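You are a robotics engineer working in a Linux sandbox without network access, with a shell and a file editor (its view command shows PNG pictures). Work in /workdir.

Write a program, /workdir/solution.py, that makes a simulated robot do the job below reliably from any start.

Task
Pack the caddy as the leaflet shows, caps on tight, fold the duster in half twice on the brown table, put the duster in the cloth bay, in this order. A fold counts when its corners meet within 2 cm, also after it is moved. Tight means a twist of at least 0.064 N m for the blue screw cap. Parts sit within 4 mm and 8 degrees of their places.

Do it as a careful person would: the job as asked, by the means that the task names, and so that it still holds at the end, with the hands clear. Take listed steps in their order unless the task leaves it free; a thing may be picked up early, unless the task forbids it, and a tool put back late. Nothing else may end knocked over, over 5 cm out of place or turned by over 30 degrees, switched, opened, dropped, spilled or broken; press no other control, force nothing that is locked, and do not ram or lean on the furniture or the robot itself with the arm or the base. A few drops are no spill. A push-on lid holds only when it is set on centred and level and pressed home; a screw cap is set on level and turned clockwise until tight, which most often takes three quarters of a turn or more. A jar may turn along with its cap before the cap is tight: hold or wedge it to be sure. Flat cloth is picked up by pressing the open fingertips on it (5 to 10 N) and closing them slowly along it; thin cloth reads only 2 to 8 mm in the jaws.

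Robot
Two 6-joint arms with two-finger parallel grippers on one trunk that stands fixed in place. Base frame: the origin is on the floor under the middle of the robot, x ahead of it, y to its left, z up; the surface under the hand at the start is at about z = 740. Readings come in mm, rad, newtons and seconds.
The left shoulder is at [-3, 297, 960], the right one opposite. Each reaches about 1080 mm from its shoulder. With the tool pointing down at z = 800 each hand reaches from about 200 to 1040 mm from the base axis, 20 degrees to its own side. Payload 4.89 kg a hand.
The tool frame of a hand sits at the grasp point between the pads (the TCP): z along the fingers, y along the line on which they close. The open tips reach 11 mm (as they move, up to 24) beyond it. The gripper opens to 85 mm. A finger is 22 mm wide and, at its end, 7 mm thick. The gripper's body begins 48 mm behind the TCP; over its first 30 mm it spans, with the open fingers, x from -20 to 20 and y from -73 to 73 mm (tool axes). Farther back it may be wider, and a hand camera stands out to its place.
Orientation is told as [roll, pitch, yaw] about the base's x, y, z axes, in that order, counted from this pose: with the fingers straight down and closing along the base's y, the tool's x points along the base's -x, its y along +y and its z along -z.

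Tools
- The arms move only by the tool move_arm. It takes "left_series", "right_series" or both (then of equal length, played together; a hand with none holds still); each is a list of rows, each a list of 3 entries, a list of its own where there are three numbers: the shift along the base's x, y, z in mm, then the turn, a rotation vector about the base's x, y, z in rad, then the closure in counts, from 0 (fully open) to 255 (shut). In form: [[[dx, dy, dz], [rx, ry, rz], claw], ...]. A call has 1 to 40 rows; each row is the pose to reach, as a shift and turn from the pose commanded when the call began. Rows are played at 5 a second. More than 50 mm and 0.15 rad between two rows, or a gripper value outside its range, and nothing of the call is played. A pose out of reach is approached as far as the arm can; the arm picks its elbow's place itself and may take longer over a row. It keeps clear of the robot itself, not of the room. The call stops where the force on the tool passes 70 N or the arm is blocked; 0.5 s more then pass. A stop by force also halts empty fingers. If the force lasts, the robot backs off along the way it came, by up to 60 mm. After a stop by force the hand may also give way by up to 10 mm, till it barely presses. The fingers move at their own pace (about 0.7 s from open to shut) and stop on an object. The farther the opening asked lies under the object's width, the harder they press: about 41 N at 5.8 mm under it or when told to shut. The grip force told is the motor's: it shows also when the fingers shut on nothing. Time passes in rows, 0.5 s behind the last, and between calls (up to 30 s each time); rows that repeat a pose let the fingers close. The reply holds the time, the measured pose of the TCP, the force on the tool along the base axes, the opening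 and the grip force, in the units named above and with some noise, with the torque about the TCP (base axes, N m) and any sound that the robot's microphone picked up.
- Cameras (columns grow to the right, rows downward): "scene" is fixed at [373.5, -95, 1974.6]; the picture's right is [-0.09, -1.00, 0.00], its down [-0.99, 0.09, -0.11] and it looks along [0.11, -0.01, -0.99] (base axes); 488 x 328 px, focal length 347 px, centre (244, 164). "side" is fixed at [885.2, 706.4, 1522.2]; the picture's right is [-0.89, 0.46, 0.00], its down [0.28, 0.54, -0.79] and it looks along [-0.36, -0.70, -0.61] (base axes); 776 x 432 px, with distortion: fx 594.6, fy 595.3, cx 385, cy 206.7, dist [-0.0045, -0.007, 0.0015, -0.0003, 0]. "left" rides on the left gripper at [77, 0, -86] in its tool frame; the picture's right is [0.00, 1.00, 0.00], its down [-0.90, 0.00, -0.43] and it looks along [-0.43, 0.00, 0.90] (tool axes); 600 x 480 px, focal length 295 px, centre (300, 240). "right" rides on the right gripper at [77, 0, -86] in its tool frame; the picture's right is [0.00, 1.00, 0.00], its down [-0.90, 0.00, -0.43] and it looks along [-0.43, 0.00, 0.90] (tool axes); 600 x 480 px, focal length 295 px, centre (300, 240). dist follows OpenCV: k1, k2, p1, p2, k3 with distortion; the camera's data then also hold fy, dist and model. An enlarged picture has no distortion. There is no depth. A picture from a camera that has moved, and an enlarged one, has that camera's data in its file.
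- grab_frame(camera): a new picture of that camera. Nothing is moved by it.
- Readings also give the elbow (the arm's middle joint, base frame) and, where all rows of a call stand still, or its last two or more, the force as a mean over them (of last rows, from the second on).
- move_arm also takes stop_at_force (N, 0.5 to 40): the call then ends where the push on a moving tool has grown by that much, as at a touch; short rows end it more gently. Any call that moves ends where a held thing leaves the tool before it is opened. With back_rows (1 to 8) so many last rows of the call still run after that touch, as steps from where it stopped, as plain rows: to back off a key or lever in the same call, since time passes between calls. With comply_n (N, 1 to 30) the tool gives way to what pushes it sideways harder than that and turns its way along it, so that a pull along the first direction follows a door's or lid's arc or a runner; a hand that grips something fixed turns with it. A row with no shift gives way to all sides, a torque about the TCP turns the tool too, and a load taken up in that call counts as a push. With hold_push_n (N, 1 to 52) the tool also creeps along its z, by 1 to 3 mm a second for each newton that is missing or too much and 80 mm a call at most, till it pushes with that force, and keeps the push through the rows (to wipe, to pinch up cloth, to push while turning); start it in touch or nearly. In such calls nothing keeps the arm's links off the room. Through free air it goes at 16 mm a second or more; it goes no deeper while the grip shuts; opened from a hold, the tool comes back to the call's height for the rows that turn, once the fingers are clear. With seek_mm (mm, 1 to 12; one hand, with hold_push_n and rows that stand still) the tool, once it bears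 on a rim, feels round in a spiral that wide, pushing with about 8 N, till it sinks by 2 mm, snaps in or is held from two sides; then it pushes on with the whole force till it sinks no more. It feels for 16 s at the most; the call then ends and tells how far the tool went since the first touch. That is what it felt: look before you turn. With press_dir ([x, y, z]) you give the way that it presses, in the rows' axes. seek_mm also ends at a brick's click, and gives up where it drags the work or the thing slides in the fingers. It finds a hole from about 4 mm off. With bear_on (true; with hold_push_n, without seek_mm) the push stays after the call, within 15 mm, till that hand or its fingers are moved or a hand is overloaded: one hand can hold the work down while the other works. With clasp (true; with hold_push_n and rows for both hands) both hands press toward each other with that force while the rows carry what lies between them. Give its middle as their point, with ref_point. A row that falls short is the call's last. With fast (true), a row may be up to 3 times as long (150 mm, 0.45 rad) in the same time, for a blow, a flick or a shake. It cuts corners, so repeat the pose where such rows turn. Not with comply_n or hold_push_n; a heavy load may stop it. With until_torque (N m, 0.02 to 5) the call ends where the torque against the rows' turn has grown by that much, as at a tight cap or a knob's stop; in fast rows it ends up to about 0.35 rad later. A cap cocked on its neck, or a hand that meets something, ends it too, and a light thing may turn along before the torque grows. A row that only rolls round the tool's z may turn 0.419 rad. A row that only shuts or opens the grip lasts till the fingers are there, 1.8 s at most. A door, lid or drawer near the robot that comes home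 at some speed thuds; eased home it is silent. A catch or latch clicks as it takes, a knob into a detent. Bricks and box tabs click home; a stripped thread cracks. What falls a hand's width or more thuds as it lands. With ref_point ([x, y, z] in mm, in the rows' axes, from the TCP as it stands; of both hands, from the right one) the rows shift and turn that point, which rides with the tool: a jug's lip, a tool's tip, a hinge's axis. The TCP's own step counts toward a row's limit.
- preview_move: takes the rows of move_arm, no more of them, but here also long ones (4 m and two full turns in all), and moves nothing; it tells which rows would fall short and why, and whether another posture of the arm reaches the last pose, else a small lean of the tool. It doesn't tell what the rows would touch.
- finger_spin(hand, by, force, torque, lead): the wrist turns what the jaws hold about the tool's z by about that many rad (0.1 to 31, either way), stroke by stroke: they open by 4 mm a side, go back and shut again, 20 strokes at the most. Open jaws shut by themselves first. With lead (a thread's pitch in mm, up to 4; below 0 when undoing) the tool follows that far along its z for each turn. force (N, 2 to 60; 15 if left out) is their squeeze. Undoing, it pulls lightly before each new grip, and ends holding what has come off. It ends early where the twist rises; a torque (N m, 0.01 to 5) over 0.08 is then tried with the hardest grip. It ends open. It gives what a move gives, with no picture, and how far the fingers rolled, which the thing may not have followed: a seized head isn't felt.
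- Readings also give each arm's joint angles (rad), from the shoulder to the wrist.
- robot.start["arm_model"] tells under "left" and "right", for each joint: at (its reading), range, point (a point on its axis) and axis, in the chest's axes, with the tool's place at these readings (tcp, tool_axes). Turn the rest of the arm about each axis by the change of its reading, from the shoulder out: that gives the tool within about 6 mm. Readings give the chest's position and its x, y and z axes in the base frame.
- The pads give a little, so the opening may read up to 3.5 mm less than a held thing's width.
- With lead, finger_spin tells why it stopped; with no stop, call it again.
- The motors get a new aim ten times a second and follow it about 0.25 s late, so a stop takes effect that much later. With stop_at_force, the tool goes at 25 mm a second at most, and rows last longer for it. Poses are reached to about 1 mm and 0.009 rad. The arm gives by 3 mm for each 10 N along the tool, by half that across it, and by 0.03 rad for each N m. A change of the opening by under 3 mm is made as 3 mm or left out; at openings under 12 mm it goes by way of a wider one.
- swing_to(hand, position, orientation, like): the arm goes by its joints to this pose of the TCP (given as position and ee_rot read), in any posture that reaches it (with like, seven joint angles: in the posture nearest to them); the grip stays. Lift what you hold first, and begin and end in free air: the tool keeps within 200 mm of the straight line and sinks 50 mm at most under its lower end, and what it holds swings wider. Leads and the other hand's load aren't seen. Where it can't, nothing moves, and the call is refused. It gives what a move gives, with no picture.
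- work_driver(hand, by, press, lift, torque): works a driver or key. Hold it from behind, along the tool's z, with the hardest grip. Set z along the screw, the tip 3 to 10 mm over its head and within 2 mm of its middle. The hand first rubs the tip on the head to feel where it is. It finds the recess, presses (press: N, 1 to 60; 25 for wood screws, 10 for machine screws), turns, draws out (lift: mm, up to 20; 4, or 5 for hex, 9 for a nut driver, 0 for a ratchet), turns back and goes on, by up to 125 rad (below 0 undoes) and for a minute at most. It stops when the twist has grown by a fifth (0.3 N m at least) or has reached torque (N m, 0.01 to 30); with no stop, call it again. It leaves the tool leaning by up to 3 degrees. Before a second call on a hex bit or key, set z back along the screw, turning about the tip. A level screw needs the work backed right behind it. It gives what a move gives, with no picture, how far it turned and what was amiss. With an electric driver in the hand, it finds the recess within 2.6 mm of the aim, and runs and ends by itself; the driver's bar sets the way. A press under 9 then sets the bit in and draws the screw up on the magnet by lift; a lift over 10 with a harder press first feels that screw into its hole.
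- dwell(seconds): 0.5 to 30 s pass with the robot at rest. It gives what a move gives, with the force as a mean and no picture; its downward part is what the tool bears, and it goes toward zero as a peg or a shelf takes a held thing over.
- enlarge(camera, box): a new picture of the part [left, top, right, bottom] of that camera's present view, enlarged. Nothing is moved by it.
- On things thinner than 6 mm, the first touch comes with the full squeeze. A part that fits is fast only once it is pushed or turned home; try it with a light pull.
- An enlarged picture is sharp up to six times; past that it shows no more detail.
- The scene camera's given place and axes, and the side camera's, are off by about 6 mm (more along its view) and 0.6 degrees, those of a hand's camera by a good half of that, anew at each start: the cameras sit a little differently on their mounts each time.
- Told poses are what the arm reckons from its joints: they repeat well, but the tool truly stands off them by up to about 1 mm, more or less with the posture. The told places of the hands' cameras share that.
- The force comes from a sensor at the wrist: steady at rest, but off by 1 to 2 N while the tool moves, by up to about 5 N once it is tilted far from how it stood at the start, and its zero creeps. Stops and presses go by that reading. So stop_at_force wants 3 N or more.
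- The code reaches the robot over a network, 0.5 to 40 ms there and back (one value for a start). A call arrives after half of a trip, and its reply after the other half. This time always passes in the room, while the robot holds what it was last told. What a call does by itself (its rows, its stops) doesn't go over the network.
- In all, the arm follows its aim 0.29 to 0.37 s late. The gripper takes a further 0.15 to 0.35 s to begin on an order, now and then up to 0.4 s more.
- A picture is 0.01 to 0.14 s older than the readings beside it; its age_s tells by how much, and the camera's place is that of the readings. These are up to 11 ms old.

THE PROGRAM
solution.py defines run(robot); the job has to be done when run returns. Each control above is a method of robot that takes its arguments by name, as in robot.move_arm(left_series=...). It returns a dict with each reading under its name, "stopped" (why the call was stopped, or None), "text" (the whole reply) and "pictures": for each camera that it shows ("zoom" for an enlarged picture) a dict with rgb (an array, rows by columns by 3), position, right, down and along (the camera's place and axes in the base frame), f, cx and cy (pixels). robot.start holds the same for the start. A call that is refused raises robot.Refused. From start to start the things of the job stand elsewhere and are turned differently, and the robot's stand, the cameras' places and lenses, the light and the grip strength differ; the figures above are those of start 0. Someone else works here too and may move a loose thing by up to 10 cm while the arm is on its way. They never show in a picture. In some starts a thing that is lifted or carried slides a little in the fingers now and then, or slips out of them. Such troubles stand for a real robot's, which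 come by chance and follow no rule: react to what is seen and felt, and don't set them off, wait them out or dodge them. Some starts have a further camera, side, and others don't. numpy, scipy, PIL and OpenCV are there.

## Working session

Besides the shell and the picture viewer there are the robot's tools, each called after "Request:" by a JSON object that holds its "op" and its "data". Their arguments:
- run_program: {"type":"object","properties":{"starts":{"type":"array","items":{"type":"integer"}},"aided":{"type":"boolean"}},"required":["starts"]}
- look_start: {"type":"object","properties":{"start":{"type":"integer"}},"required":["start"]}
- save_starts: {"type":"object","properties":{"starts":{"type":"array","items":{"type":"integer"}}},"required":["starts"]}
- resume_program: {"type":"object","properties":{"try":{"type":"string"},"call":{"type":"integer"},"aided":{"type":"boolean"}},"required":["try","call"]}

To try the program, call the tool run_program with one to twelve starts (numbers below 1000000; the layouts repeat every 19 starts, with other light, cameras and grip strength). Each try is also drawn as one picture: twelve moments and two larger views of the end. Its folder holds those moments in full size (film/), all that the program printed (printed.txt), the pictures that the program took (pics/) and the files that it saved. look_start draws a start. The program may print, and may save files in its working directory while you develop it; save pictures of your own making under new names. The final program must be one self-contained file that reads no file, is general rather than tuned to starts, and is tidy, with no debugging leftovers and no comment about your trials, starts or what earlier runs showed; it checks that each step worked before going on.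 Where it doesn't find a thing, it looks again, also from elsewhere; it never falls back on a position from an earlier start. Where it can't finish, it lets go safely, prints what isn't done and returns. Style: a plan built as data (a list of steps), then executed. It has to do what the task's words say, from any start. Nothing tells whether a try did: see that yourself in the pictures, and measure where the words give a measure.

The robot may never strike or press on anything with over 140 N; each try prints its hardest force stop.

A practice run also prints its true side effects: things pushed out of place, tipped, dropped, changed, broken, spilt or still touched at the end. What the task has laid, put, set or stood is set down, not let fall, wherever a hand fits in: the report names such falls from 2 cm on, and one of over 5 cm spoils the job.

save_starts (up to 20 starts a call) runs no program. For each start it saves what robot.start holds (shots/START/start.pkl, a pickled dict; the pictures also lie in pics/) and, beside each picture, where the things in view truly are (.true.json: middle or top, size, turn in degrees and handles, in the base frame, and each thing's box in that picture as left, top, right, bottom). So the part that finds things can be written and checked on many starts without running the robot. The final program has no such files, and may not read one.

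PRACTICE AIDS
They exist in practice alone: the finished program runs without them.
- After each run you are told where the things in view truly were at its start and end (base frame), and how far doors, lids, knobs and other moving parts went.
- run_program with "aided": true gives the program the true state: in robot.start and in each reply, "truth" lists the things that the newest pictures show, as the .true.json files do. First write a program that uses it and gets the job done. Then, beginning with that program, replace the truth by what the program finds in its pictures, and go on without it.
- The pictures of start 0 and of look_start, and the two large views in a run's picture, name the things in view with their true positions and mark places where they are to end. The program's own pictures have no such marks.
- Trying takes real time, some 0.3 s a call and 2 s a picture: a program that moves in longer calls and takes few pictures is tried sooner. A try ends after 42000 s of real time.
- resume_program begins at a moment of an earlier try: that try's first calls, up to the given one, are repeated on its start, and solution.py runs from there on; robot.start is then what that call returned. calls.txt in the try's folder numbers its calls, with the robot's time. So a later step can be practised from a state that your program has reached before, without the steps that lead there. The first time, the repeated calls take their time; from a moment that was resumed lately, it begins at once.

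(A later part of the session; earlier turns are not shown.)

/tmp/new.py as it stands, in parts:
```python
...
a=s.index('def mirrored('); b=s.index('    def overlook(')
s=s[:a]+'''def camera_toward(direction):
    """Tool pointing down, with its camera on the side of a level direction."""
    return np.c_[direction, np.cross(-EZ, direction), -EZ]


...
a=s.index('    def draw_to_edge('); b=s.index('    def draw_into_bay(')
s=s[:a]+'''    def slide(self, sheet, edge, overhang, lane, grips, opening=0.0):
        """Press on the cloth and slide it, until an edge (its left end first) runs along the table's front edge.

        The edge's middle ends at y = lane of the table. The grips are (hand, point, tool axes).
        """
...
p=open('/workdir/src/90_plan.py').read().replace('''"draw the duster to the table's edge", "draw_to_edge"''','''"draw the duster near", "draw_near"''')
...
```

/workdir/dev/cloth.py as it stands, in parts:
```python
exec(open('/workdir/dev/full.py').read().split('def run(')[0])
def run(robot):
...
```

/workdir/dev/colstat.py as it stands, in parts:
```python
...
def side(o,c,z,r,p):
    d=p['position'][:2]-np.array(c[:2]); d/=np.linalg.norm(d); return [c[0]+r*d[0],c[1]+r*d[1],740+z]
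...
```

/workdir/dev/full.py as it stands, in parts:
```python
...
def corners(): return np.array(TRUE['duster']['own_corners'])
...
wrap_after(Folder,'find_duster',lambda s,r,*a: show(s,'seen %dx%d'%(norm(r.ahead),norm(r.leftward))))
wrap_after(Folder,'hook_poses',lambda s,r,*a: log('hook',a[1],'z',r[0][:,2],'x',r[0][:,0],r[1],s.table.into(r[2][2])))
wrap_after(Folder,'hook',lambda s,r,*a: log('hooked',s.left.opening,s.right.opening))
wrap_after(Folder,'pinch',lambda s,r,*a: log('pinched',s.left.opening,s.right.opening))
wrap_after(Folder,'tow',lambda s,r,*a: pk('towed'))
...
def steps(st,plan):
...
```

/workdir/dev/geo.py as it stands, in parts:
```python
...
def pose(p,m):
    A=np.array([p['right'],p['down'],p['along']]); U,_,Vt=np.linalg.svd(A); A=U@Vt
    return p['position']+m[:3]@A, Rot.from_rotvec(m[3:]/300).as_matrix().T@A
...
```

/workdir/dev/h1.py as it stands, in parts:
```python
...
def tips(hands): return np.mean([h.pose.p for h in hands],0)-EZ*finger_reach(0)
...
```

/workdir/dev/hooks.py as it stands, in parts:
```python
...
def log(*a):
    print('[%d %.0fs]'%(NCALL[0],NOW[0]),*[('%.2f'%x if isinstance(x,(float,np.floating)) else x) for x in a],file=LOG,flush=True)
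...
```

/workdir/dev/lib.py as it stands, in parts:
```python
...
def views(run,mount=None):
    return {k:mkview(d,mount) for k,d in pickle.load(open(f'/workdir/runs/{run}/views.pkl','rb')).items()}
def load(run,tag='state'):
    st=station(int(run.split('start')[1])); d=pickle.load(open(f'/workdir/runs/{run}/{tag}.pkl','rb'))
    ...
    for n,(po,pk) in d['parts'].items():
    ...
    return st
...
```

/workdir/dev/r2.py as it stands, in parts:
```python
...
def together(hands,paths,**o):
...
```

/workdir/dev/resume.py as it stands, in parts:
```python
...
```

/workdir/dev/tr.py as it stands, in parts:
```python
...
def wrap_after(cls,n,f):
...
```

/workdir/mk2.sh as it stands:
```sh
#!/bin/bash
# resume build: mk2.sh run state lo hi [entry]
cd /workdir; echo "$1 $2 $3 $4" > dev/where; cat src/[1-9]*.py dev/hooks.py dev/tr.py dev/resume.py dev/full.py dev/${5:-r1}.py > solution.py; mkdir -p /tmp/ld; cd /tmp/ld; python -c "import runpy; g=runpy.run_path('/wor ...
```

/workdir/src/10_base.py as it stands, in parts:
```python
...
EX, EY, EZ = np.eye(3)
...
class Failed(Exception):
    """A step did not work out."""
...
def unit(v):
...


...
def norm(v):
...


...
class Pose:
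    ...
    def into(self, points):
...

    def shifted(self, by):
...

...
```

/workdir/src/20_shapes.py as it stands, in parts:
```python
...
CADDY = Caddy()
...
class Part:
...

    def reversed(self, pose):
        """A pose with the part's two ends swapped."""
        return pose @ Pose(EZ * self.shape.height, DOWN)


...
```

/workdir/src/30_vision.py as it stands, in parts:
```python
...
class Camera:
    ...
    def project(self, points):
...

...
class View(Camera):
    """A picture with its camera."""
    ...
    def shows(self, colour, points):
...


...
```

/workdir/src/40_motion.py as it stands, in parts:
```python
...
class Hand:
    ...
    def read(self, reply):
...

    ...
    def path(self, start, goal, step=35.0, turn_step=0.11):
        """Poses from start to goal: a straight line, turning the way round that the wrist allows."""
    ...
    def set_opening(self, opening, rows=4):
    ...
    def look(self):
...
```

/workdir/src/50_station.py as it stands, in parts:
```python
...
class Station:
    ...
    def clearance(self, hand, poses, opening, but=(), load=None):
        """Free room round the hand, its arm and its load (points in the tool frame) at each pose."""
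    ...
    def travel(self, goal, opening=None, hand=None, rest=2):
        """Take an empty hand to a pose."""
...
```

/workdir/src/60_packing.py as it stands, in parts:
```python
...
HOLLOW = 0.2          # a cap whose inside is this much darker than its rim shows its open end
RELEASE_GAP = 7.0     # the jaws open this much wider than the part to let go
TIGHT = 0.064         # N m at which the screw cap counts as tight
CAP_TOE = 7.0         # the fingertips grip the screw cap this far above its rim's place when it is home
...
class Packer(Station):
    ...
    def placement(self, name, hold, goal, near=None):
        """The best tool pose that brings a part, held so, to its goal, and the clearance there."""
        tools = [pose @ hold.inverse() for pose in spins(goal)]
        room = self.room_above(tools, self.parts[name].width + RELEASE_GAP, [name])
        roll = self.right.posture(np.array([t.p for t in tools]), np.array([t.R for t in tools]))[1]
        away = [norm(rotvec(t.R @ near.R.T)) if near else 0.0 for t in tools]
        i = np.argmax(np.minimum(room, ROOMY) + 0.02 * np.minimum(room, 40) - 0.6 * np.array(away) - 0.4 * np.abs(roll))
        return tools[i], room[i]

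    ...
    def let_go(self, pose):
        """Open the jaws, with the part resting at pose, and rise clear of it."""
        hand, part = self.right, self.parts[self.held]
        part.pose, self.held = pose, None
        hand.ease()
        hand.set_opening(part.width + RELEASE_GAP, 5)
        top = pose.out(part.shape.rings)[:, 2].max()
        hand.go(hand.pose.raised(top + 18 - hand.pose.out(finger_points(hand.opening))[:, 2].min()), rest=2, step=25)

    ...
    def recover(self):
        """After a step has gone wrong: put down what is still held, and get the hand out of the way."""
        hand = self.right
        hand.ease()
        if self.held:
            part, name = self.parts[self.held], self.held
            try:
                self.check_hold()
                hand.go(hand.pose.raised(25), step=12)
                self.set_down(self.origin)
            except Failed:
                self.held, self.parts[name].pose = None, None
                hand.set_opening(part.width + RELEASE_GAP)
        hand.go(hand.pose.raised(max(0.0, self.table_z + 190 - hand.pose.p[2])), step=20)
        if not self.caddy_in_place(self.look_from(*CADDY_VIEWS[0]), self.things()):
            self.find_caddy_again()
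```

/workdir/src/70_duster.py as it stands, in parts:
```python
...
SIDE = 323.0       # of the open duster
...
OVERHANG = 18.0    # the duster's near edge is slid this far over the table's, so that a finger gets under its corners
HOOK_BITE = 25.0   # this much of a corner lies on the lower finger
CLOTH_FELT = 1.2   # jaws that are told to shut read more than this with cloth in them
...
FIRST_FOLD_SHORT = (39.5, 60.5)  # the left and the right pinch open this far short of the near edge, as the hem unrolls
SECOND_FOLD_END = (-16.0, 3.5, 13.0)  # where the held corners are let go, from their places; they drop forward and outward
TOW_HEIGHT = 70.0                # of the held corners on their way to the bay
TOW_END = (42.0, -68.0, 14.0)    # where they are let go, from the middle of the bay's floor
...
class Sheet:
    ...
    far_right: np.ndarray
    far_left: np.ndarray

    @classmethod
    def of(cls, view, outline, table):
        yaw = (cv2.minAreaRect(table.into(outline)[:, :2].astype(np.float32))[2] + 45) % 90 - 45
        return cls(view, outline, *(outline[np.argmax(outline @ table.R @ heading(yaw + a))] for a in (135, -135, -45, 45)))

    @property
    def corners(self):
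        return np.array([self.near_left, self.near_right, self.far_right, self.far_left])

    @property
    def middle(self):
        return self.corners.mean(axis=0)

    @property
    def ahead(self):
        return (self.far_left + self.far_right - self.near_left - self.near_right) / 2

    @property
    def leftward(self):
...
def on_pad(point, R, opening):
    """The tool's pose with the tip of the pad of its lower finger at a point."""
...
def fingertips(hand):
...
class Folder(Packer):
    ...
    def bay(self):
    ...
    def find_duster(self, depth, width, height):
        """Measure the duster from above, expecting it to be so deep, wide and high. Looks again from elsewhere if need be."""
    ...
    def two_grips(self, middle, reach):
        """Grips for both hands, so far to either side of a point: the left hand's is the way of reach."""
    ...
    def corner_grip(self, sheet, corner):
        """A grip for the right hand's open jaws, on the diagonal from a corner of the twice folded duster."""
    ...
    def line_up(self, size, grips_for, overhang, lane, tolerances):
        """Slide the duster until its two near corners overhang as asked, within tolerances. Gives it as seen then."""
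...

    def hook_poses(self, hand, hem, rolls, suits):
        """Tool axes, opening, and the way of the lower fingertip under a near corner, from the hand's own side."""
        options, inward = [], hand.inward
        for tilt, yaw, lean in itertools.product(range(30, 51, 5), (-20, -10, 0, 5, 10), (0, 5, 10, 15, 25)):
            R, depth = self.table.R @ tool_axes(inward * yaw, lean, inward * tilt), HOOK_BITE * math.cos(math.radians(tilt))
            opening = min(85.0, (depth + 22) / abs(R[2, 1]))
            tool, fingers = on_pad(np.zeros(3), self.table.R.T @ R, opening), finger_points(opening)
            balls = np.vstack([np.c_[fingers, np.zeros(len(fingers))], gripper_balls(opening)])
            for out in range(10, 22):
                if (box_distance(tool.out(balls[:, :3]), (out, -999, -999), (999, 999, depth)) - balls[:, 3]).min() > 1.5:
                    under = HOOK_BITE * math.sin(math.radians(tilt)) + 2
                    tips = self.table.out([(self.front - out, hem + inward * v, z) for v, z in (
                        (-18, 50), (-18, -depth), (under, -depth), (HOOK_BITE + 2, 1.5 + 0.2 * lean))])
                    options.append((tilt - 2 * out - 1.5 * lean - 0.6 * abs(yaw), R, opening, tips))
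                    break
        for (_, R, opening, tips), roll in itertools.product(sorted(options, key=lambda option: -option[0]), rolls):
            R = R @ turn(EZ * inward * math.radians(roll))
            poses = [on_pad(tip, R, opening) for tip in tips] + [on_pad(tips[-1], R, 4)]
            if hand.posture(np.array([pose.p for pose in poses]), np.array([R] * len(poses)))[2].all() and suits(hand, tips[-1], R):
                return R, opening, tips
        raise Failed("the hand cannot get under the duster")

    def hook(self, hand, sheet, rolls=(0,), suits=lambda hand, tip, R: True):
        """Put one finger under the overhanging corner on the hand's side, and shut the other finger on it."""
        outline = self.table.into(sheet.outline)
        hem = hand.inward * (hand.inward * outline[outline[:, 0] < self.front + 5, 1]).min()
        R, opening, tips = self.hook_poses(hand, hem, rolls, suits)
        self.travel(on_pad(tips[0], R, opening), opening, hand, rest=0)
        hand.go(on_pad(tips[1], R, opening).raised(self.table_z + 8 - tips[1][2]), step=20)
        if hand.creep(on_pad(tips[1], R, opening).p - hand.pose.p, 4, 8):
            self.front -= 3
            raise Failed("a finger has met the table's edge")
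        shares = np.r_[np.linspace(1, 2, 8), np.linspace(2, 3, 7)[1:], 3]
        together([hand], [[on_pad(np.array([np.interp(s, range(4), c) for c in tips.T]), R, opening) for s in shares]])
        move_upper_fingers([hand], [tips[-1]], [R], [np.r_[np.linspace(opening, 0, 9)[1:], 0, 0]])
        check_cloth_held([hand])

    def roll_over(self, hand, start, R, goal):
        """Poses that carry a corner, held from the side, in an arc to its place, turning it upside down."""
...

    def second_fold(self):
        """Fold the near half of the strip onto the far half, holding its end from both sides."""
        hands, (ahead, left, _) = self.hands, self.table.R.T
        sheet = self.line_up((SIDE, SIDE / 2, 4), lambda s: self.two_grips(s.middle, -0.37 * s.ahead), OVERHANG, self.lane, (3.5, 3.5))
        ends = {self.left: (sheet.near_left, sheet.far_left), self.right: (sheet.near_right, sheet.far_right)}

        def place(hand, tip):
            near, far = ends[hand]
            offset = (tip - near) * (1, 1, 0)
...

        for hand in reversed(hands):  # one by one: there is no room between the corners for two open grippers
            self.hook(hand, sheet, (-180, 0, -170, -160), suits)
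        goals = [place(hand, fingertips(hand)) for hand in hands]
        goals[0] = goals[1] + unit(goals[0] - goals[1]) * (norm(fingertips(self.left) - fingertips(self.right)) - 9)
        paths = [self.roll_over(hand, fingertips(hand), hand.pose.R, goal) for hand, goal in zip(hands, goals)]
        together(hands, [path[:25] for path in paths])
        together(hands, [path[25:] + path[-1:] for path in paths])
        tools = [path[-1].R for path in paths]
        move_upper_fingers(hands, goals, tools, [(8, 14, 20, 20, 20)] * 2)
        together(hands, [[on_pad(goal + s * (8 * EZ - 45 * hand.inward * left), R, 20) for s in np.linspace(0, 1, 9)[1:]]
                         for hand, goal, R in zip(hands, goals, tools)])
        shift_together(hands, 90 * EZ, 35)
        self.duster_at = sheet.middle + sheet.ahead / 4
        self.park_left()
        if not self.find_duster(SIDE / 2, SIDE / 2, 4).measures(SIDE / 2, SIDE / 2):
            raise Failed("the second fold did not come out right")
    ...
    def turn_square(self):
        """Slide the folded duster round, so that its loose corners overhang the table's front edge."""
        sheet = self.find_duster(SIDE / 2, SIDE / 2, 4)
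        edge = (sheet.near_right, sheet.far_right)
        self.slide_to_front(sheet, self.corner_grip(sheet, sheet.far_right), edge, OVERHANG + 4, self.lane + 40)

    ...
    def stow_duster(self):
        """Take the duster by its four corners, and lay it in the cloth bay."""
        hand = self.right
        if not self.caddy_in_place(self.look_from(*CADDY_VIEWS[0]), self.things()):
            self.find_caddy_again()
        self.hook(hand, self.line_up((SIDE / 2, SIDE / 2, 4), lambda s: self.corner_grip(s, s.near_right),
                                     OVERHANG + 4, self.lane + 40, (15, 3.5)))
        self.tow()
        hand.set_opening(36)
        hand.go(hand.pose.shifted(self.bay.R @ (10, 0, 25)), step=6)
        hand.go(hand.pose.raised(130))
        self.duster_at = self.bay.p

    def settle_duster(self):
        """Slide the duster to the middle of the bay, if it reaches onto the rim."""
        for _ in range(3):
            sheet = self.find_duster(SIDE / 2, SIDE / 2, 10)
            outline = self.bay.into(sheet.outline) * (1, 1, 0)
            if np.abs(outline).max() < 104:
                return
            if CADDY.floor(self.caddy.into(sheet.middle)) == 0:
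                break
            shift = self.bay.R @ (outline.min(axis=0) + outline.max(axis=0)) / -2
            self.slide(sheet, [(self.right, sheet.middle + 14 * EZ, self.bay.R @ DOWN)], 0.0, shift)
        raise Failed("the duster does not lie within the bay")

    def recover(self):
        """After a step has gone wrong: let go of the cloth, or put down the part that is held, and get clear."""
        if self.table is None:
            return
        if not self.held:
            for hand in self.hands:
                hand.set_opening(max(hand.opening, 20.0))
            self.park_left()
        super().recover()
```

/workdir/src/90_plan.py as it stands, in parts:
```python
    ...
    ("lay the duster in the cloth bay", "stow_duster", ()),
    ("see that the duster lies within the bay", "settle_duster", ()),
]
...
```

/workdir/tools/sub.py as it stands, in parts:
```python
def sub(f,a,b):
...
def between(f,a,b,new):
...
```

Request:
{"op": "resume_program", "data": {"try": "059_start64", "call": 316, "aided": true}}

```text
start 64: the program ran to its end; ended at 805 s after 45 calls; force stops 0; side effects: none; picture: runs/060_start64/film.png
truly, at the start (base frame, mm): dropper bottle middle [461.0, -157.0, 785.0], turned -103.0 degrees; red spray can middle [311.0, -93.0, 793.0], turned 116.0 degrees; dust blower middle [427.0, -336.0, 796.0], turned -159.0 degrees; polish jar middle [452.0, -419.0, 764.0], turned -75.0 degrees; swab tube middle [486.0, -579.0, 778.0], turned 178.0 degrees; soft dusting brush middle [340.0, -473.0, 759.0], turned -8.0 degrees; stiff flux brush middle [376.0, -478.0, 759.0], turned -8.0 degrees; blue screw cap middle [468.0, -216.0, 750.0], turned -124.0 degrees; red snap cap middle [345.0, -271.0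, 755.0], turned 174.0 degrees; green push cap middle [337.0, -332.0, 748.0], turned 151.0 degrees; duster middle [533.0, 80.0, 741.0], its own corners [[368.0, 249.0, 742.0], [367.0, -74.0, 741.0], [690.0, -82.0, 741.0], [691.0, 241.0, 741.0]], 100% lying open; brown table top [644.0, -170.0, 740.0], turned -90.0 degrees; cloth bay top [609.0, -283.0, 746.0], turned -90.0 degrees; brush rest middle [361.0, -461.0, 749.0], turned -98.0 degrees; teal caddy middle [609.0, -360.0, 766.0], turned -90.0 degrees; label middle [552.0, 375.0, 815.0], turned -90.0 degrees
truly, at the end (base frame, mm): dropper bottle middle [542.0, -430.0, 791.0], turned -163.0 degrees; red spray can middle [540.0, -502.0, 799.0], turned 116.0 degrees; dust blower middle [611.0, -430.0, 802.0], turned -160.0 degrees; polish jar middle [610.0, -502.0, 770.0], turned -76.0 degrees; swab tube middle [678.0, -504.0, 784.0], turned 178.0 degrees; soft dusting brush middle [680.0, -411.0, 816.0], turned -58.0 degrees; stiff flux brush middle [679.0, -454.0, 816.0], turned -5.0 degrees; blue screw cap middle [542.0, -430.0, 831.0], turned 177.0 degrees; red snap cap middle [540.0, -502.0, 844.0], turned 174.0 degrees; green push cap middle [678.0, -504.0, 820.0], turned 151.0 degrees; duster middle [516.0, 9.0, 746.0], its own corners [[607.0, -60.0, 741.0], [578.0, -68.0, 741.0], [588.0, -64.0, 744.0], [596.0, -69.0, 742.0]], 28% lying open; brown table top [644.0, -170.0, 740.0], turned -90.0 degrees; cloth bay top [612.0, -285.0, 746.0], turned -91.0 degrees; label middle [552.0, 375.0, 815.0], turned -90.0 degrees; mailer right inner wall middle [456.0, 511.0, 741.0], turned to 0.0 degrees (shut 90.0, open 0.0); mailer right wall top middle [456.0, 545.0, 741.0], turned to 0.0 degrees (shut 90.0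, open 0.0)
truly, parts that move: mailer right inner wall turns from 90 (shut) to 0 (open) degrees: 0 at the start, 0 to 0 on the way, 0 at the end; mailer right wall top turns from 90 (shut) to 0 (open) degrees: 0 at the start, 0 to 0 on the way, 0 at the end; mailer right outer wall turns from 90 (shut) to 0 (open) degrees: -0 at the start, -0 to -0 on the way, -0 at the end
```

```bash
cd /workdir; grep -h "## \|\] P " runs/060_start64/log.txt | cut -c1-170
```

```text
[3 733s] ## seen 327x158 3d 330 c1 [-11, 295, 1] rel [[6, 2, 10], [-310, -19, 9], [-323, -14, -1]] top 756 open 0.53 w 85.30
[9 752s] P under c1 (-11,295,1) rel (6,2,10) (-306,-5,30) (-319,-1,24) 3d 325 R (-317,44,22) w 84.80 85.30 Fy 1.8 x -1.00 1.00
[11 754s] P hook c1 (-27,292,1) rel (10,6,10) (-286,-4,32) (-302,-1,24) 3d 312 R (-301,12,1) w 84.80 2.10 Fy 1.9 x -1.00 1.00
[17 774s] P under c1 (-27,292,1) rel (10,6,10) (-287,-4,32) (-302,-1,24) 3d 312 R (-301,12,1) w 84.80 2.10 Fy 1.9 x 1.00 1.00
[19 776s] P hook c1 (-27,293,1) rel (10,5,10) (-287,-3,32) (-302,-1,24) 3d 312 R (-301,11,1) w 2.90 2.10 Fy 1.9 x 1.00 1.00
[21 778s] P arc3 c1 (-28,293,1) rel (10,5,10) (-278,-5,62) (-294,1,56) 3d 308 R (-293,15,33) w 2.90 2.10 Fy 7.1 x 0.96 0.96
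[23 779s] P arc6 c1 (-29,293,1) rel (11,5,10) (-254,-7,87) (-271,0,84) 3d 292 R (-270,15,61) w 2.90 2.10 Fy 7.8 x 0.83 0.83
[25 781s] P arc10 c1 (-30,292,1) rel (10,5,10) (-213,-10,107) (-228,4,110) 3d 258 R (-227,20,87) w 2.90 2.10 Fy 7.0 x 0.55 0.56
[27 783s] P arc14 c1 (-30,292,1) rel (10,5,10) (-168,-14,116) (-173,7,127) 3d 217 R (-172,23,105) w 2.90 2.10 Fy 5.7 x 0.20 0.19
[30 784s] P arc18 c1 (-30,292,1) rel (10,5,10) (-118,-11,114) (-115,10,126) 3d 171 R (-115,26,104) w 2.90 2.10 Fy 4.3 x -0.20 -0.20
[33 786s] P arc22 c1 (-30,292,1) rel (10,4,8) (-71,-6,104) (-61,13,115) 3d 131 R (-62,29,94) w 2.90 2.10 Fy 2.5 x -0.55 -0.55
[36 788s] P arc25 c1 (-30,292,1) rel (10,4,6) (-41,-2,88) (-26,14,97) 3d 101 R (-27,32,77) w 2.90 2.10 Fy 2.1 x -0.78 -0.77
[39 790s] P down c1 (-30,292,1) rel (10,4,4) (-9,9,35) (12,12,29) 3d 37 R (10,32,11) w 2.90 2.10 Fy 2.3 x -1.00 -1.00
[45 805s] ## seen 164x155 3d 30 c1 [-30, 292, 1] rel [[10, 4, 3], [18, -1, 1], [29, 8, 0]] top 768 open 0.28 w 84.80
[45 805s] ## end [-92.45 293.15   0.35]
```

```bash
cd /workdir; python - <<'E'
exec(open('dev/lib.py').read())
V=views('060_start64'); print([(k,v.rgb.shape,v.eye.round()) for k,v in V.items() if k>26])
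ims=[cv2.resize(V[k].rgb,(400,320)) for k in (30,33,36)]+[cv2.resize(V[k].rgb[60:260,120:370],(400,320)) for k in (28,31,34)]
cv2.imwrite('view/a.png',np.vstack([np.hstack(ims[:3]),np.hstack(ims[3:])])[...,::-1])
E
```

```text
[(27, (480, 600, 3), array([ 422., -171.,  884.])), (28, (328, 488, 3), array([ 729., -302., 1981.])), (30, (480, 600, 3), array([ 450., -170.,  878.])), (31, (328, 488, 3), array([ 729., -302., 1981.])), (33, (480, 600, 3), array([ 476., -160.,  869.])), (34, (328, 488, 3), array([ 729., -302., 1981.])), (36, (480, 600, 3), array([ 493., -148.,  858.])), (37, (328, 488, 3), array([ 729., -302., 1981.])), (39, (480, 600, 3), array([ 511., -120.,  821.])), (45, (480, 600, 3), array([ 519.,   11., 1094.]))]
```

View /workdir/view/a.png

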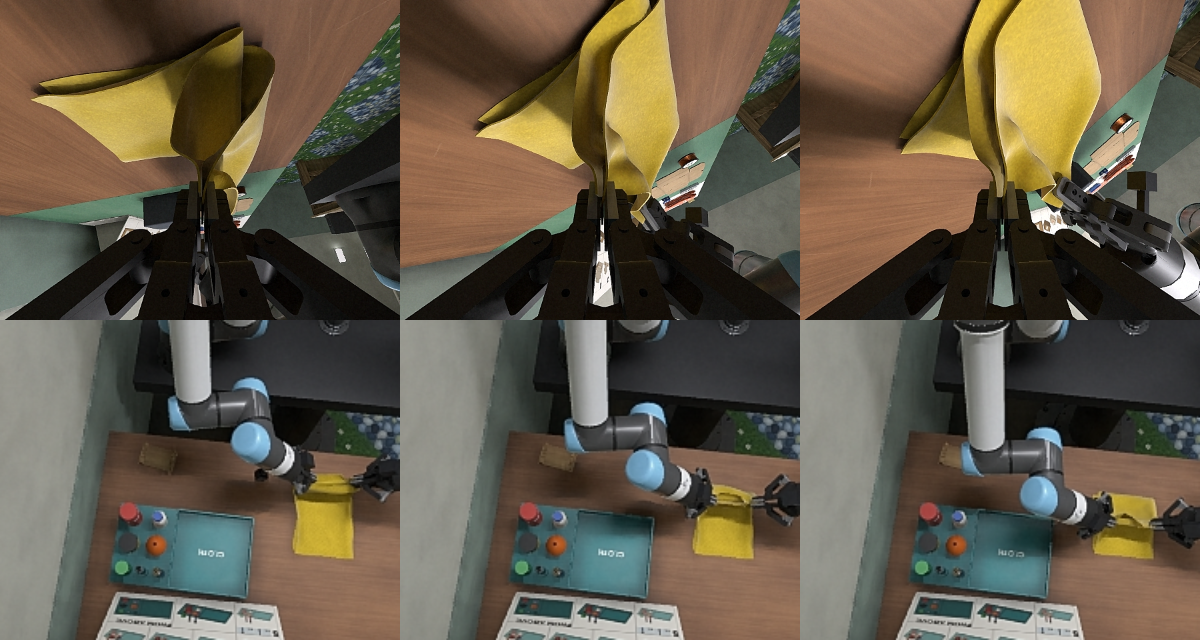

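```bash
cd /workdir; n=$(grep -n "===== see that" runs/059_start54/log.txt | head -1 | cut -d: -f1); tail -n +$((n-4)) runs/059_start54/log.txt | sed 's/  */ /g; s/, .press_dir.: \[0, 0, -1\]//' | cut -c1-260 | head -24; grep -c "===== see that" runs/05[79]*/log.txt | tr '\n' ' '; for r in runs/049_* runs/057_* runs/059_*; do n=$(grep -n "===== see that" $r/log.txt | head -1 | cut -d: -f1); [ -n "$n" ] && echo -n "$(basename $r):$(tail -n +$n $r/log.txt | grep -c '## seen') $(grep -h '## end' $r/log.txt | cut -d' ' -f5- | tr -s ' ') | "; done
```

```text
[420 942s] hook 368.20 z [-0. 0.5 -0.87] x [-1. -0. 0.] 85.00 [-329. 382.7 -21.65]
[423 950s] move_arm {'stop_at_force': 8} -> [278.5 -28.8 748.8] F [-0.1 1.4 0.7] Tz 0.01 w 85.20
[425 956s] hooked 85.20 4.00
[428 971s] P towed c1 (-127,158,15) rel (173,-138,31) (170,-149,43) (167,-154,43) 3d 231 R (169,-148,4) w 85.20 3.60 Fy 1.3 x -1.00 -0.26
[431 977s] ===== see that the duster lies within the bay
[435 985s] ## seen 170x165 3d 265 c1 [-127, 158, 15] rel [[213, -131, -4], [222, -145, -8], [208, -156, 7]] top 798 open 0.32 w 84.80
[437 987s] misfit 0.00
[439 991s] move_arm {'hold_push_n': 7.0} -> [ 602.7 -326.4 764.3] F [-0.6 1.2 1.9] Tz 0.00 w 84.80
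[440 993s] move_arm {'hold_push_n': 7.0} -> [ 602.5 -326.3 759.9] F [-1. 1. 3.4] Tz -0.01 w 85.20
[441 995s] move_arm {'hold_push_n': 7.0} -> [ 602.6 -326.2 759.4] F [-1.4 1. 6.8] Tz -0.01 w 85.20
[442 997s] move_arm {'hold_push_n': 7.0} -> [ 629.3 -339. 759.1] F [-4. 2.6 7.6] Tz 0.00 w 86.10
[447 1004s] ## seen 182x158 3d 266 c1 [-126, 135, 21] rel [[213, -108, -13], [227, -122, -14], [227, -138, -1]] top 800 open 0.34 w 84.80
[449 1007s] misfit 0.00
[451 1011s] move_arm {'hold_push_n': 7.0} -> [ 611.6 -335.2 764.3] F [-0.7 0.9 1.5] Tz 0.00 w 84.80
[452 1013s] move_arm {'hold_push_n': 7.0} -> [ 611.7 -335.1 758.7] F [-0.5 0.7 1.6] Tz -0.01 w 84.80
[453 1015s] move_arm {'hold_push_n': 7.0} -> [ 611.5 -335.3 756.6] F [-1.9 0.9 6.2] Tz 0.00 w 85.20
[454 1016s] move_arm {'hold_push_n': 7.0} -> stopped in row 3 (right hand): the force on the tool passed its limit at 165 N (the readings are from after th ['stops so far: 1, the hardest at 165 N'] [ 612.7 -335.3 758.7] F [-1.2 0.7 4.6] Tz 0.00 w 85.20
[454 1016s] FAILED the hands did not get there: stopped in row 3 (right hand): the force on the tool passed its limit at 165 N (the readings are from after the stop); the commanded pose is now the measured one 
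[455 1017s] move_arm {} -> ['stops so far: 1, the hardest at 165 N'] [ 420.4 520. 1069.5] F [-0.4 0.6 0.4] Tz 0.01 w 85.20
[456 1019s] move_arm {} -> ['stops so far: 1, the hardest at 165 N'] [ 612.5 -335.2 758.9] F [-0.5 0.2 3.2] Tz -0.01 w 85.20
[457 1020s] move_arm {} -> ['stops so far: 1, the hardest at 165 N'] [ 420.4 520. 1069.5] F [-0.4 0.3 0.1] Tz 0.01 w 85.20
[458 1021s] move_arm {'hold_push_n': 1} -> ['stops so far: 1, the hardest at 165 N'] [ 612.2 -335.1 759.5] F [-0.5 0.4 1.8] Tz -0.03 w 85.20
[459 1025s] move_arm {} -> ['stops so far: 1, the hardest at 165 N'] [ 612.5 -334.9 930.2] F [-0.6 0.8 0.8] Tz -0.04 w 84.80
[460 1028s] move_arm {} -> ['stops so far: 1, the hardest at 165 N'] [ 628.8 -430.7 1063.4] F [-0.5 0.8 1.3] Tz -0.02 w 84.80
runs/057_start21/log.txt:0 runs/057_start22/log.txt:1 runs/057_start26/log.txt:0 runs/057_start27/log.txt:1 runs/057_start29/log.txt:0 runs/057_start31/log.txt:1 runs/057_start35/log.txt:0 runs/057_start39/log.txt:1 runs/057_start41/log.txt:1 runs/057_start43/log.txt:1 runs/057_start44/log.txt:1 runs/057_start55/log.txt:1 runs/059_start40/log.txt:1 runs/059_start45/log.txt:1 runs/059_start46/log.txt:1 runs/059_start48/log.txt:1 runs/059_start54/log.txt:4 runs/059_start57/log.txt:1 runs/059_start58/log.txt:1 runs/059_start59/log.txt:1 runs/059_start60/log.txt:1 runs/059_start62/log.txt:1 runs/059_start64/log.txt:4 runs/059_start79/log.txt:1 049_start20:1 [6.24 4.45 5.26] | 049_start22:1 [-20.47 18.41 11.96] | 049_start23:1 [6.56 4.02 5.85] | 049_start24:1 [4.84 4.17 5.82] | 049_start27:1 [0.2 6.58 4.65] | 049_start31:1 [3.98 6.25 6.66] | 049_start36:1 [5.78 8.3 5.1 ] | 049_start38:1 [0.45 5.82 5.58] | 057_start22:1 [-2.34 1.67 5.02] | 057_start27:1 [0.26 5.42 4.65] | 057_start31:1 [7.33 1.04 6.57] | 057_start39:1 [6.47 2.51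 4.79] | 057_start41:1 [4.57 3.43 4.95] | 057_start43:1 [9.52 1.61 5.36] | 057_start44:1 [1.45 0.95 4.89] | 057_start55:1 [8.79 2.32 5.87] | 059_start40:1 [10.64 3.56 6.22] | 059_start45:1 [5.82 6.12 4.35] | 059_start46:1 [3.05 3.02 4.77] | 059_start48:1 [7.68 6.33 5.41] | 059_start54:2  | 059_start57:1 [9.03 2.85 5.95] | 059_start58:1 [6.91 2.5 5.05] | 059_start59:1 [2.53 2.91 5.4 ] | 059_start60:1 [7.55 3.46 5.64] | 059_start62:1 [6. 1.43 5.32] | 059_start64:6  | 059_start79:1 [10.41 3.27 4.24] | 
```

```bash
cd /workdir; for r in runs/049_* runs/057_* runs/059_*; do l=$(grep -h "P towed" $r/log.txt | head -1 | sed 's/.*rel //; s/ Fy.*//; s/ w [0-9.]*/ w/'); [ -n "$l" ] && echo "$(basename $r | sed s/start//) $(grep -h hooked $r/log.txt | tail -1 | awk '{print $5}') t$(grep -h '] hook ' $r/log.txt | tail -1 | sed 's/.* z \[//; s/\].*//' | awk '{printf "%d", atan2($2,-$3)*57.3+.5}') $l  before: $(sed -n '/=== lay the duster/,/] hook /p' $r/log.txt | grep '## seen' | tail -1 | sed 's/.*c1 //; s/ top.*//; s/, /,/g')"; done
```

```text
049_20 5.10 t39 (-3,-8,0) (-4,-11,7) (-7,-16,8) 3d 19 R (-6,-13,-25) w 3.90  before: [-322,325,1] rel [[-8,5,0],[-9,-3,0],[-12,0,1]]
049_22 5.20 t50 (102,-119,37) (102,-117,42) (99,-123,43) 3d 164 R (100,-125,10) w 4.10  before: [-318,372,1] rel [[-11,3,-1],[-11,-4,0],[-13,-2,0]]
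049_23 4.50 t50 (-2,-7,3) (-3,-5,5) (-4,-8,8) 3d 12 R (-3,-7,-25) w 4.00  before: [-327,324,-1] rel [[-6,-1,0],[-4,-2,2],[-6,-4,3]]
049_24 4.40 t39 (-1,1,6) (-2,0,7) (-3,-4,10) 3d 11 R (-3,-7,-25) w 3.50  before: [-327,376,-1] rel [[-1,-4,1],[-1,-2,3],[-2,-4,4]]
049_27 5.60 t50 (-5,-10,1) (-3,1,6) (-7,-12,5) 3d 15 R (-7,-16,-25) w 3.20  before: [-322,374,1] rel [[-9,5,1],[1,-3,3],[-8,1,3]]
049_31 4.80 t50 (-2,-5,4) (-3,-6,2) (-4,-5,6) 3d 9 R (-4,-7,-27) w 4.10  before: [-327,432,0] rel [[-5,-3,1],[-4,0,3],[-2,-3,4]]
049_36 4.80 t50 (-2,-8,3) (-3,-7,2) (-4,-6,5) 3d 9 R (-4,-12,-27) w 4.00  before: [-326,421,0] rel [[-7,-2,1],[-5,1,3],[-4,-1,4]]
049_38 3.60 t50 (-3,-8,1) (-1,0,12) (-5,-10,13) 3d 17 R (-3,-8,-19) w 3.60  before: [-325,328,1] rel [[-8,1,2],[-1,-11,1],[-9,-8,2]]
057_22 5.50 t50 (-4,-11,1) (-3,0,4) (-8,-18,2) 3d 20 R (-6,-15,-28) w 5.20  before: [-323,369,1] rel [[-10,4,0],[0,-1,3],[-12,5,3]]
057_27 5.60 t50 (-3,-6,0) (-4,-5,-2) (-7,-13,2) 3d 15 R (-4,-10,-28) w 4.80  before: [-326,370,-1] rel [[-6,3,1],[-2,5,3],[-9,4,3]]
057_31 5.30 t50 (-2,-2,4) (-2,2,6) (-4,-2,10) 3d 11 R (-2,4,-25) w 4.30  before: [-335,435,-5] rel [[-2,-2,1],[2,-3,5],[-1,-6,5]]
057_39 5.60 t39 (-3,-10,2) (-3,-5,8) (-6,-12,10) 3d 17 R (-4,-11,-26) w 4.40  before: [-327,325,0] rel [[-7,1,0],[-4,-4,1],[-8,-2,1]]
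057_41 4.10 t50 (-2,-8,1) (1,7,-1) (-5,-14,-1) 3d 22 R (-3,-9,-28) w 4.10  before: [-329,370,-1] rel [[-7,3,1],[8,0,4],[-9,6,1]]
057_43 5.20 t39 (-1,-3,5) (-2,-3,8) (-5,-8,10) 3d 14 R (-3,-5,-25) w 3.90  before: [-330,373,-4] rel [[-2,-2,1],[-2,-2,3],[-5,-2,3]]
057_44 4.00 t50 (-2,-5,1) (0,3,3) (-5,-11,4) 3d 15 R (-2,-8,-27) w 4.00  before: [-332,370,-2] rel [[-5,2,1],[4,-1,5],[-7,2,2]]
057_55 5.20 t50 (-2,-5,2) (-2,-1,2) (-5,-6,9) 3d 12 R (-3,-4,-26) w 4.40  before: [-332,423,-3] rel [[-2,1,1],[2,2,5],[-2,-3,5]]
059_40 6.00 t30 (-1,-2,4) (-3,-9,10) (-6,-15,14) 3d 21 R (-4,-5,-25) w 3.90  before: [-329,330,-2] rel [[-1,0,2],[-6,-5,1],[-8,-8,2]]
059_45 4.40 t30 (0,2,12) (-1,2,19) (-1,4,21) 3d 21 R (-2,-1,-19) w 4.00  before: [-333,334,-4] rel [[-1,-7,4],[-2,-12,5],[4,-13,7]]
059_46 5.10 t50 (-3,-9,2) (-4,-8,-1) (-4,-6,3) 3d 10 R (-3,-6,-27) w 4.80  before: [-328,370,-3] rel [[-8,0,0],[-5,5,3],[-3,2,4]]
059_48 5.20 t30 (-1,-2,10) (-3,-10,20) (-5,-13,23) 3d 27 R (-3,-6,-15) w 4.10  before: [-327,434,-2] rel [[-3,-5,1],[-9,-12,-2],[-10,-14,-1]]
059_54 4.00 t30 (173,-138,31) (170,-149,43) (167,-154,43) 3d 231 R (169,-148,4) w 3.60  before: [-320,380,0] rel [[-7,-1,1],[-17,-10,-2],[-18,-7,0]]
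059_57 4.40 t50 (-2,-5,3) (-4,-9,0) (-5,-10,7) 3d 13 R (-3,-8,-28) w 3.90  before: [-329,323,0] rel [[-5,2,0],[-7,8,0],[-7,0,1]]
059_58 5.60 t39 (-2,-5,4) (-1,1,12) (-3,-2,14) 3d 14 R (-1,-1,-23) w 4.90  before: [-336,330,-3] rel [[-5,0,2],[1,-8,2],[-1,-7,3]]
059_59 6.70 t30 (0,-5,7) (-1,-13,6) (-3,-8,23) 3d 25 R (-1,-4,-16) w 4.80  before: [-327,333,-2] rel [[-5,-1,1],[-12,5,3],[-12,-8,-3]]
059_60 4.80 t50 (-2,-5,2) (-4,-7,5) (-6,-14,9) 3d 18 R (-4,-10,-25) w 4.10  before: [-326,371,0] rel [[-3,1,1],[-5,0,2],[-11,-2,1]]
059_62 5.40 t39 (0,4,7) (-3,-6,7) (-4,-6,15) 3d 17 R (-1,2,-21) w 4.80  before: [-335,384,-6] rel [[1,-6,1],[-5,-3,0],[-3,-10,0]]
059_64 4.40 t30 (147,-127,31) (146,-132,47) (145,-129,56) 3d 202 R (147,-123,19) w 3.60  before: [-337,347,-7] rel [[2,-11,5],[-3,-24,-1],[-2,-28,0]]
059_79 4.80 t50 (-3,-10,1) (-5,-14,-5) (-7,-18,9) 3d 21 R (-3,-11,-26) w 4.40  before: [-328,377,-3] rel [[-8,4,-1],[-9,13,4],[-10,1,0]]
```

```bash
cd /workdir; cat tools/sub.py; python - <<'E'
exec(open('dev/lib.py').read())
import json
for s in range(19):
    st=pickle.load(open(f'shots/{s}/start.pkl','rb')); p=st['pictures']['scene']; v=View(p)
    print(s,np.round(p['position']),p['rgb'].shape[:2],round(p['f']),v.project(np.array([[600,-80,740],[780,90,740.]])).round().tolist(),[k for k in p if k not in('rgb','position','right','down','along','f','cx','cy')])
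E
```

```text
def sub(f,a,b):
    s=open(f).read(); assert s.count(a)==1,(f,a,s.count(a)); open(f,'w').write(s.replace(a,b))
def between(f,a,b,new):
    s=open(f).read(); assert s.count(a)==1,(f,a,s.count(a)); i=s.index(a); j=s.index(b,i); open(f,'w').write(s[:i]+new+s[j:])
B,H,V,M,S,P,D,L=['/workdir/src/'+x+'.py' for x in ('10_base','20_shapes','30_vision','40_motion','50_station','60_packing','70_duster','90_plan')]
0 [ 374.  -95. 1975.] (328, 488) 347 [[234.0, 141.0], [183.0, 97.0]] ['age_s']
1 [ 300. -160. 1964.] (328, 488) 410 [[216.0, 127.0], [161.0, 71.0]] ['age_s']
2 [ 751. -166. 1986.] (328, 488) 371 [[275.0, 196.0], [321.0, 258.0]] ['age_s']
3 [ 954. -172. 1972.] (328, 488) 339 [[290.0, 185.0], [327.0, 244.0]] ['age_s']
4 [ 429. -442. 1947.] (328, 488) 337 [[242.0, 111.0], [265.0, 53.0]] ['age_s']
5 [ 803.  -87. 1981.] (328, 488) 387 [[277.0, 223.0], [299.0, 303.0]] ['age_s']
6 [ 207. -391. 2272.] (328, 488) 451 [[214.0, 148.0], [196.0, 87.0]] ['age_s']
7 [ 230. -110. 1958.] (328, 488) 451 [[197.0, 151.0], [124.0, 109.0]] ['age_s']
8 [ 386. -506. 1920.] (328, 488) 348 [[220.0, 116.0], [232.0, 56.0]] ['age_s']
9 [ 323. -176. 1938.] (328, 488) 312 [[204.0, 177.0], [154.0, 143.0]] ['age_s']
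10 [ -19.  -32. 1489.] (328, 488) 248 [[186.0, 145.0], [131.0, 127.0]] ['age_s']
11 [ 389. -437. 1926.] (328, 488) 355 [[225.0, 141.0], [234.0, 78.0]] ['age_s']
12 [ 282. -539. 1954.] (328, 488) 350 [[150.0, 116.0], [125.0, 60.0]] ['age_s']
13 [ 311. -386. 1930.] (328, 488) 358 [[236.0, 141.0], [236.0, 78.0]] ['age_s']
14 [ 918. -282. 2323.] (328, 488) 393 [[291.0, 167.0], [336.0, 210.0]] ['age_s']
15 [ 914. -159. 1982.] (328, 488) 387 [[299.0, 191.0], [334.0, 263.0]] ['age_s']
16 [ 264.    9. 1942.] (328, 488) 317 [[174.0, 186.0], [111.0, 207.0]] ['age_s']
17 [ 238. -427. 1913.] (328, 488) 307 [[230.0, 119.0], [224.0, 66.0]] ['age_s']
18 [ 744. -125. 2001.] (328, 488) 374 [[269.0, 197.0], [304.0, 265.0]] ['age_s']
```

```bash
cd /workdir; grep -h "P down" runs/049_*/log.txt runs/05[789]_*/log.txt | awk '{print $(NF-1),$NF}' | cut -c1-3,6-9 | sort | uniq -c
python - <<'E'
exec(open('/workdir/tools/sub.py').read())
# --- hook: the poses are worked out apart from the move
between(D,'    def hook_poses(self, hand, hem, rolls, suits):','        for tilt, yaw, lean in itertools.product(range(30, 51, 5)','''    def hook_poses(self, hand, sheet, rolls=(0,), suits=lambda hand, tip, R: True):
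        """Tool axes, opening, and the way of the lower fingertip under a near corner, from the hand's own side."""
        options, inward, outline = [], hand.inward, self.table.into(sheet.outline)
        hem = inward * (inward * outline[outline[:, 0] < self.front + 5, 1]).min()
''')
between(D,'    def hook(self, hand, sheet,','        self.travel(on_pad(tips[0]','''    def hook(self, hand, R, opening, tips):
        """Put one finger under an overhanging corner, and shut the other finger on it."""
''')
between(D,'    def second_fold(self):','        tools = [path[-1].R for path in paths]','''    def corner_seen(self, corner):
        """Where the right camera has the cloth's edges near a far right corner: ahead of that point, and beside it."""
        view, (ahead, left, _), steps = self.right.look(), self.table.R.T, np.arange(40.0, -40, -0.5)
        shift = np.zeros(3)
        for outward, along in ((ahead, left), (-left, -ahead)):
            points = corner + 4 * EZ + np.arange(35.0, 60, 4)[:, None, None] * along + steps[:, None] * outward
            shift += outward * np.median(steps[np.argmax(view.shows("yellow", points), axis=1)])
        return shift

    def second_fold(self):
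        """Fold the near half of the strip onto the far half, holding its end from both sides."""
        hands, (ahead, left, _) = self.hands, self.table.R.T
        sheet = self.line_up((SIDE, SIDE / 2, 4), lambda s: self.two_grips(s.middle, -0.37 * s.ahead), OVERHANG, self.lane, (3.5, 3.5))
        ends = {self.left: (sheet.near_left, sheet.far_left), self.right: (sheet.near_right, sheet.far_right)}

        def place(hand, tip):
            near, far = ends[hand]
            offset = (tip - near) * (1, 1, 0)
            return far + offset - 2 * ahead * (offset @ ahead) + self.table.R @ SECOND_FOLD_END

        def suits(hand, tip, R):
            return self.clearance(hand, self.roll_over(hand, tip, R, place(hand, tip)), 4.0).min() > 4

        hooks = {hand: self.hook_poses(hand, sheet, (-180, 0, -170, -160), suits) for hand in hands}
        R, _, (*_, tip) = hooks[self.right]
        self.travel(self.roll_over(self.right, tip, R, place(self.right, tip))[MID_ARC - 1], opening=0)
        before = self.corner_seen(sheet.far_right)
        for hand in reversed(hands):  # one by one: there is no room between the corners for two open grippers
            self.hook(hand, *hooks[hand])
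        goals = [place(hand, fingertips(hand)) for hand in hands]
        goals[0] = goals[1] + unit(goals[0] - goals[1]) * (norm(fingertips(self.left) - fingertips(self.right)) - 9)
        paths = [self.roll_over(hand, fingertips(hand), hand.pose.R, goal) for hand, goal in zip(hands, goals)]
        together(hands, [path[:MID_ARC] + [path[MID_ARC - 1]] for path in paths])
        drag = np.clip(self.corner_seen(sheet.far_right) - before, -25, 8)  # the strip slides as its end is taken up
        goals, shares = [goal + drag for goal in goals], np.minimum(np.arange(1, 99) / 8, 1)
        together(hands, [[pose.shifted(s * drag) for pose, s in zip(path[MID_ARC:] + path[-1:], shares)] for path in paths])
''')
sub(D,'SECOND_FOLD_END = (-16.0, 3.5, 13.0)','SECOND_FOLD_END = (-12.0, 5.5, 13.0)')
sub(D,'TOW_HEIGHT = 70.0 ','MID_ARC = 20                     # of the second fold\'s 32 poses: from this one the far end shows\nTOW_HEIGHT = 70.0 ')
sub(D,'''        self.hook(hand, self.line_up((SIDE / 2, SIDE / 2, 4), lambda s: self.corner_grip(s, s.near_right),
                                     OVERHANG + 4, self.lane + 40, (15, 3.5)))
''','''        sheet = self.line_up((SIDE / 2, SIDE / 2, 4), lambda s: self.corner_grip(s, s.near_right),
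                             LAST_OVERHANG, self.lane + 40, (15, 3.5))
        self.hook(hand, *self.hook_poses(hand, sheet))
''')
sub(D,'edge, OVERHANG + 4, self.lane + 40)','edge, LAST_OVERHANG, self.lane + 40)')
sub(D,'HOOK_BITE = 25.0 ','LAST_OVERHANG = 25.0  # likewise with four layers, some of which end short of the others\nHOOK_BITE = 25.0 ')
between(D,'    def settle_duster(self):','    def recover(self):','''    def check_bay(self):
        """See that the duster lies within the bay's rim."""
        sheet = self.find_duster(SIDE / 2, SIDE / 2, 10)
        if np.abs(self.bay.into(sheet.outline)[:, :2]).max() > CADDY.HALF_X + 8:
            raise Failed("the duster does not lie within the bay")

''')
sub(L,'"settle_duster"','"check_bay"')
# --- the jaws open wider than the widest part of a thing
sub(H,'''    def reversed(self, pose):''','''    @property
    def release(self):
        """The opening at which the jaws can rise past all of it."""
        return 2 * self.shape.radius + 7

    def reversed(self, pose):''')
sub(P,'RELEASE_GAP = 7.0     # the jaws open this much wider than the part to let go\n','')
sub(P,'self.parts[name].width + RELEASE_GAP','self.parts[name].release')
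sub(P,'hand.set_opening(part.width + RELEASE_GAP, 5)','hand.set_opening(part.release, 5)')
sub(P,'hand.set_opening(part.width + RELEASE_GAP)','hand.set_opening(part.release)')
E
grep -n "RELEASE_GAP\|settle" src/*.py dev/full.py
python - <<'E'
exec(open('/workdir/tools/sub.py').read())
F='/workdir/dev/full.py'
sub(F,"log('hook',a[1],'z'","log('hook',a[0].name,'z'")
sub(F,"wrap_after(Folder,'pinch'","wrap_after(Folder,'corner_seen',lambda s,r,*a: log('corner_seen',r,'true c1',s.table.into(corners()[1]) if 'duster' in TRUE else ''))\nwrap_after(Folder,'pinch'")
E
./mk2.sh 059_start64 state_316 15 19 r1
```

```text
     22 -0. -0.
      7 -1. -1.
loads ['fold the duster in half again', "turn the duster's corners to the table's edge", 'lay the duster in the cloth bay', 'see that the duster lies within the bay']
```

Request:
{"op": "resume_program", "data": {"try": "059_start64", "call": 316, "aided": true}}

```text
start 64: the program ran to its end; ended at 875 s after 52 calls; force stops 0; side effects: none; picture: runs/061_start64/film.png
truly, at the start (base frame, mm): dropper bottle middle [461.0, -157.0, 785.0], turned -103.0 degrees; red spray can middle [311.0, -93.0, 793.0], turned 116.0 degrees; dust blower middle [427.0, -336.0, 796.0], turned -159.0 degrees; polish jar middle [452.0, -419.0, 764.0], turned -75.0 degrees; swab tube middle [486.0, -579.0, 778.0], turned 178.0 degrees; soft dusting brush middle [340.0, -473.0, 759.0], turned -8.0 degrees; stiff flux brush middle [376.0, -478.0, 759.0], turned -8.0 degrees; blue screw cap middle [468.0, -216.0, 750.0], turned -124.0 degrees; red snap cap middle [345.0, -271.0, 755.0], turned 174.0 degrees; green push cap middle [337.0, -332.0, 748.0], turned 151.0 degrees; duster middle [533.0, 80.0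, 741.0], its own corners [[368.0, 249.0, 742.0], [367.0, -74.0, 741.0], [690.0, -82.0, 741.0], [691.0, 241.0, 741.0]], 100% lying open; brown table top [644.0, -170.0, 740.0], turned -90.0 degrees; cloth bay top [609.0, -283.0, 746.0], turned -90.0 degrees; brush rest middle [361.0, -461.0, 749.0], turned -98.0 degrees; teal caddy middle [609.0, -360.0, 766.0], turned -90.0 degrees; label middle [552.0, 375.0, 815.0], turned -90.0 degrees
truly, at the end (base frame, mm): dropper bottle middle [542.0, -430.0, 791.0], turned -163.0 degrees; red spray can middle [540.0, -502.0, 799.0], turned 116.0 degrees; dust blower middle [611.0, -430.0, 802.0], turned -160.0 degrees; polish jar middle [610.0, -502.0, 770.0], turned -76.0 degrees; swab tube middle [678.0, -504.0, 784.0], turned 178.0 degrees; soft dusting brush middle [680.0, -411.0, 816.0], turned -58.0 degrees; stiff flux brush middle [679.0, -454.0, 816.0], turned -5.0 degrees; blue screw cap middle [542.0, -430.0, 831.0], turned 177.0 degrees; red snap cap middle [540.0, -502.0, 844.0], turned 174.0 degrees; green push cap middle [678.0, -504.0, 820.0], turned 151.0 degrees; duster middle [616.0, -286.0, 750.0], its own corners [[676.0, -384.0, 761.0], [673.0, -364.0, 747.0], [687.0, -364.0, 747.0], [685.0, -376.0, 747.0]], 28% lying open; brown table top [644.0, -170.0, 740.0], turned -90.0 degrees; cloth bay top [612.0, -285.0, 746.0], turned -91.0 degrees; cleaning kit leaflet middle [830.0, -310.0, 873.0], turned -89.0 degrees; teal caddy middle [611.0, -362.0, 766.0], turned -91.0 degrees; label middle [552.0, 375.0, 815.0], turned -90.0 degrees
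truly, parts that move: mailer right inner wall turns from 90 (shut) to 0 (open) degrees: 0 at the start, 0 to 0 on the way, 0 at the end; mailer right wall top turns from 90 (shut) to 0 (open) degrees: 0 at the start, 0 to 0 on the way, 0 at the end
```

```bash
cd /workdir; grep -h "## \|\] P \|corner_seen\|FAIL" runs/061_start64/log.txt | cut -c1-150; python - <<'E'
exec(open('dev/lib.py').read())
V=views('061_start64'); ks=sorted(V); print(ks)
sel=[ks[1],ks[2],ks[4],ks[-3],ks[-2],ks[-1]]
ims=[cv2.resize(V[k].rgb,(400,320)) for k in sel]
cv2.imwrite('view/a.png',np.vstack([np.hstack(ims[:3]),np.hstack(ims[3:])])[...,::-1])
E
```

```text
[3 733s] ## seen 327x157 3d 330 c1 [-11, 295, 1] rel [[6, 2, 10], [-310, -19, 9], [-323, -14, -1]] top 756 open 0.53 w 85.30
[5 739s] corner_seen [-5.49 -3.01  0.  ] true c1 [-11.26 294.77   1.35]
[18 783s] corner_seen [-21.99  -4.04   0.  ] true c1 [-29.26 294.8    1.35]
[20 786s] P down c1 (-29,295,1) rel (9,4,5) (-20,1,33) (-1,6,28) 3d 40 R (-4,26,12) w 2.90 2.10 Fy 1.8 x -1.00 -1.00
[26 801s] ## seen 151x162 3d 22 c1 [-29, 295, 1] rel [[9, 4, 4], [-7, -8, 13], [8, 3, 6]] top 778 open 0.27 w 85.30
[28 803s] ## seen 150x163 3d 22 c1 [-29, 295, 1] rel [[9, 4, 4], [-7, -8, 13], [8, 3, 6]] top 778 open 0.27 w 85.30
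[39 835s] ## seen 161x151 3d 15 c1 [-336, 333, -16] rel [[0, -11, 5], [-6, -14, 2], [-10, -7, -1]] top 766 open 0.27 w 85.30
[47 863s] P towed c1 (40,-1,28) rel (1,2,15) (-1,-9,21) (-13,-20,15) 3d 28 R (2,10,-7) w 84.80 3.60 Fy 3.2 x -1.00 -0.26
[52 875s] ## seen 149x170 3d 27 c1 [64, -4, 7] rel [[14, 0, 0], [12, -12, 0], [3, -20, 14]] top 772 open 0.28 w 85.30
[52 875s] ## end [ 6.78 -2.11  4.35]
[3, 5, 18, 20, 26, 28, 30, 37, 39, 47, 52]
```

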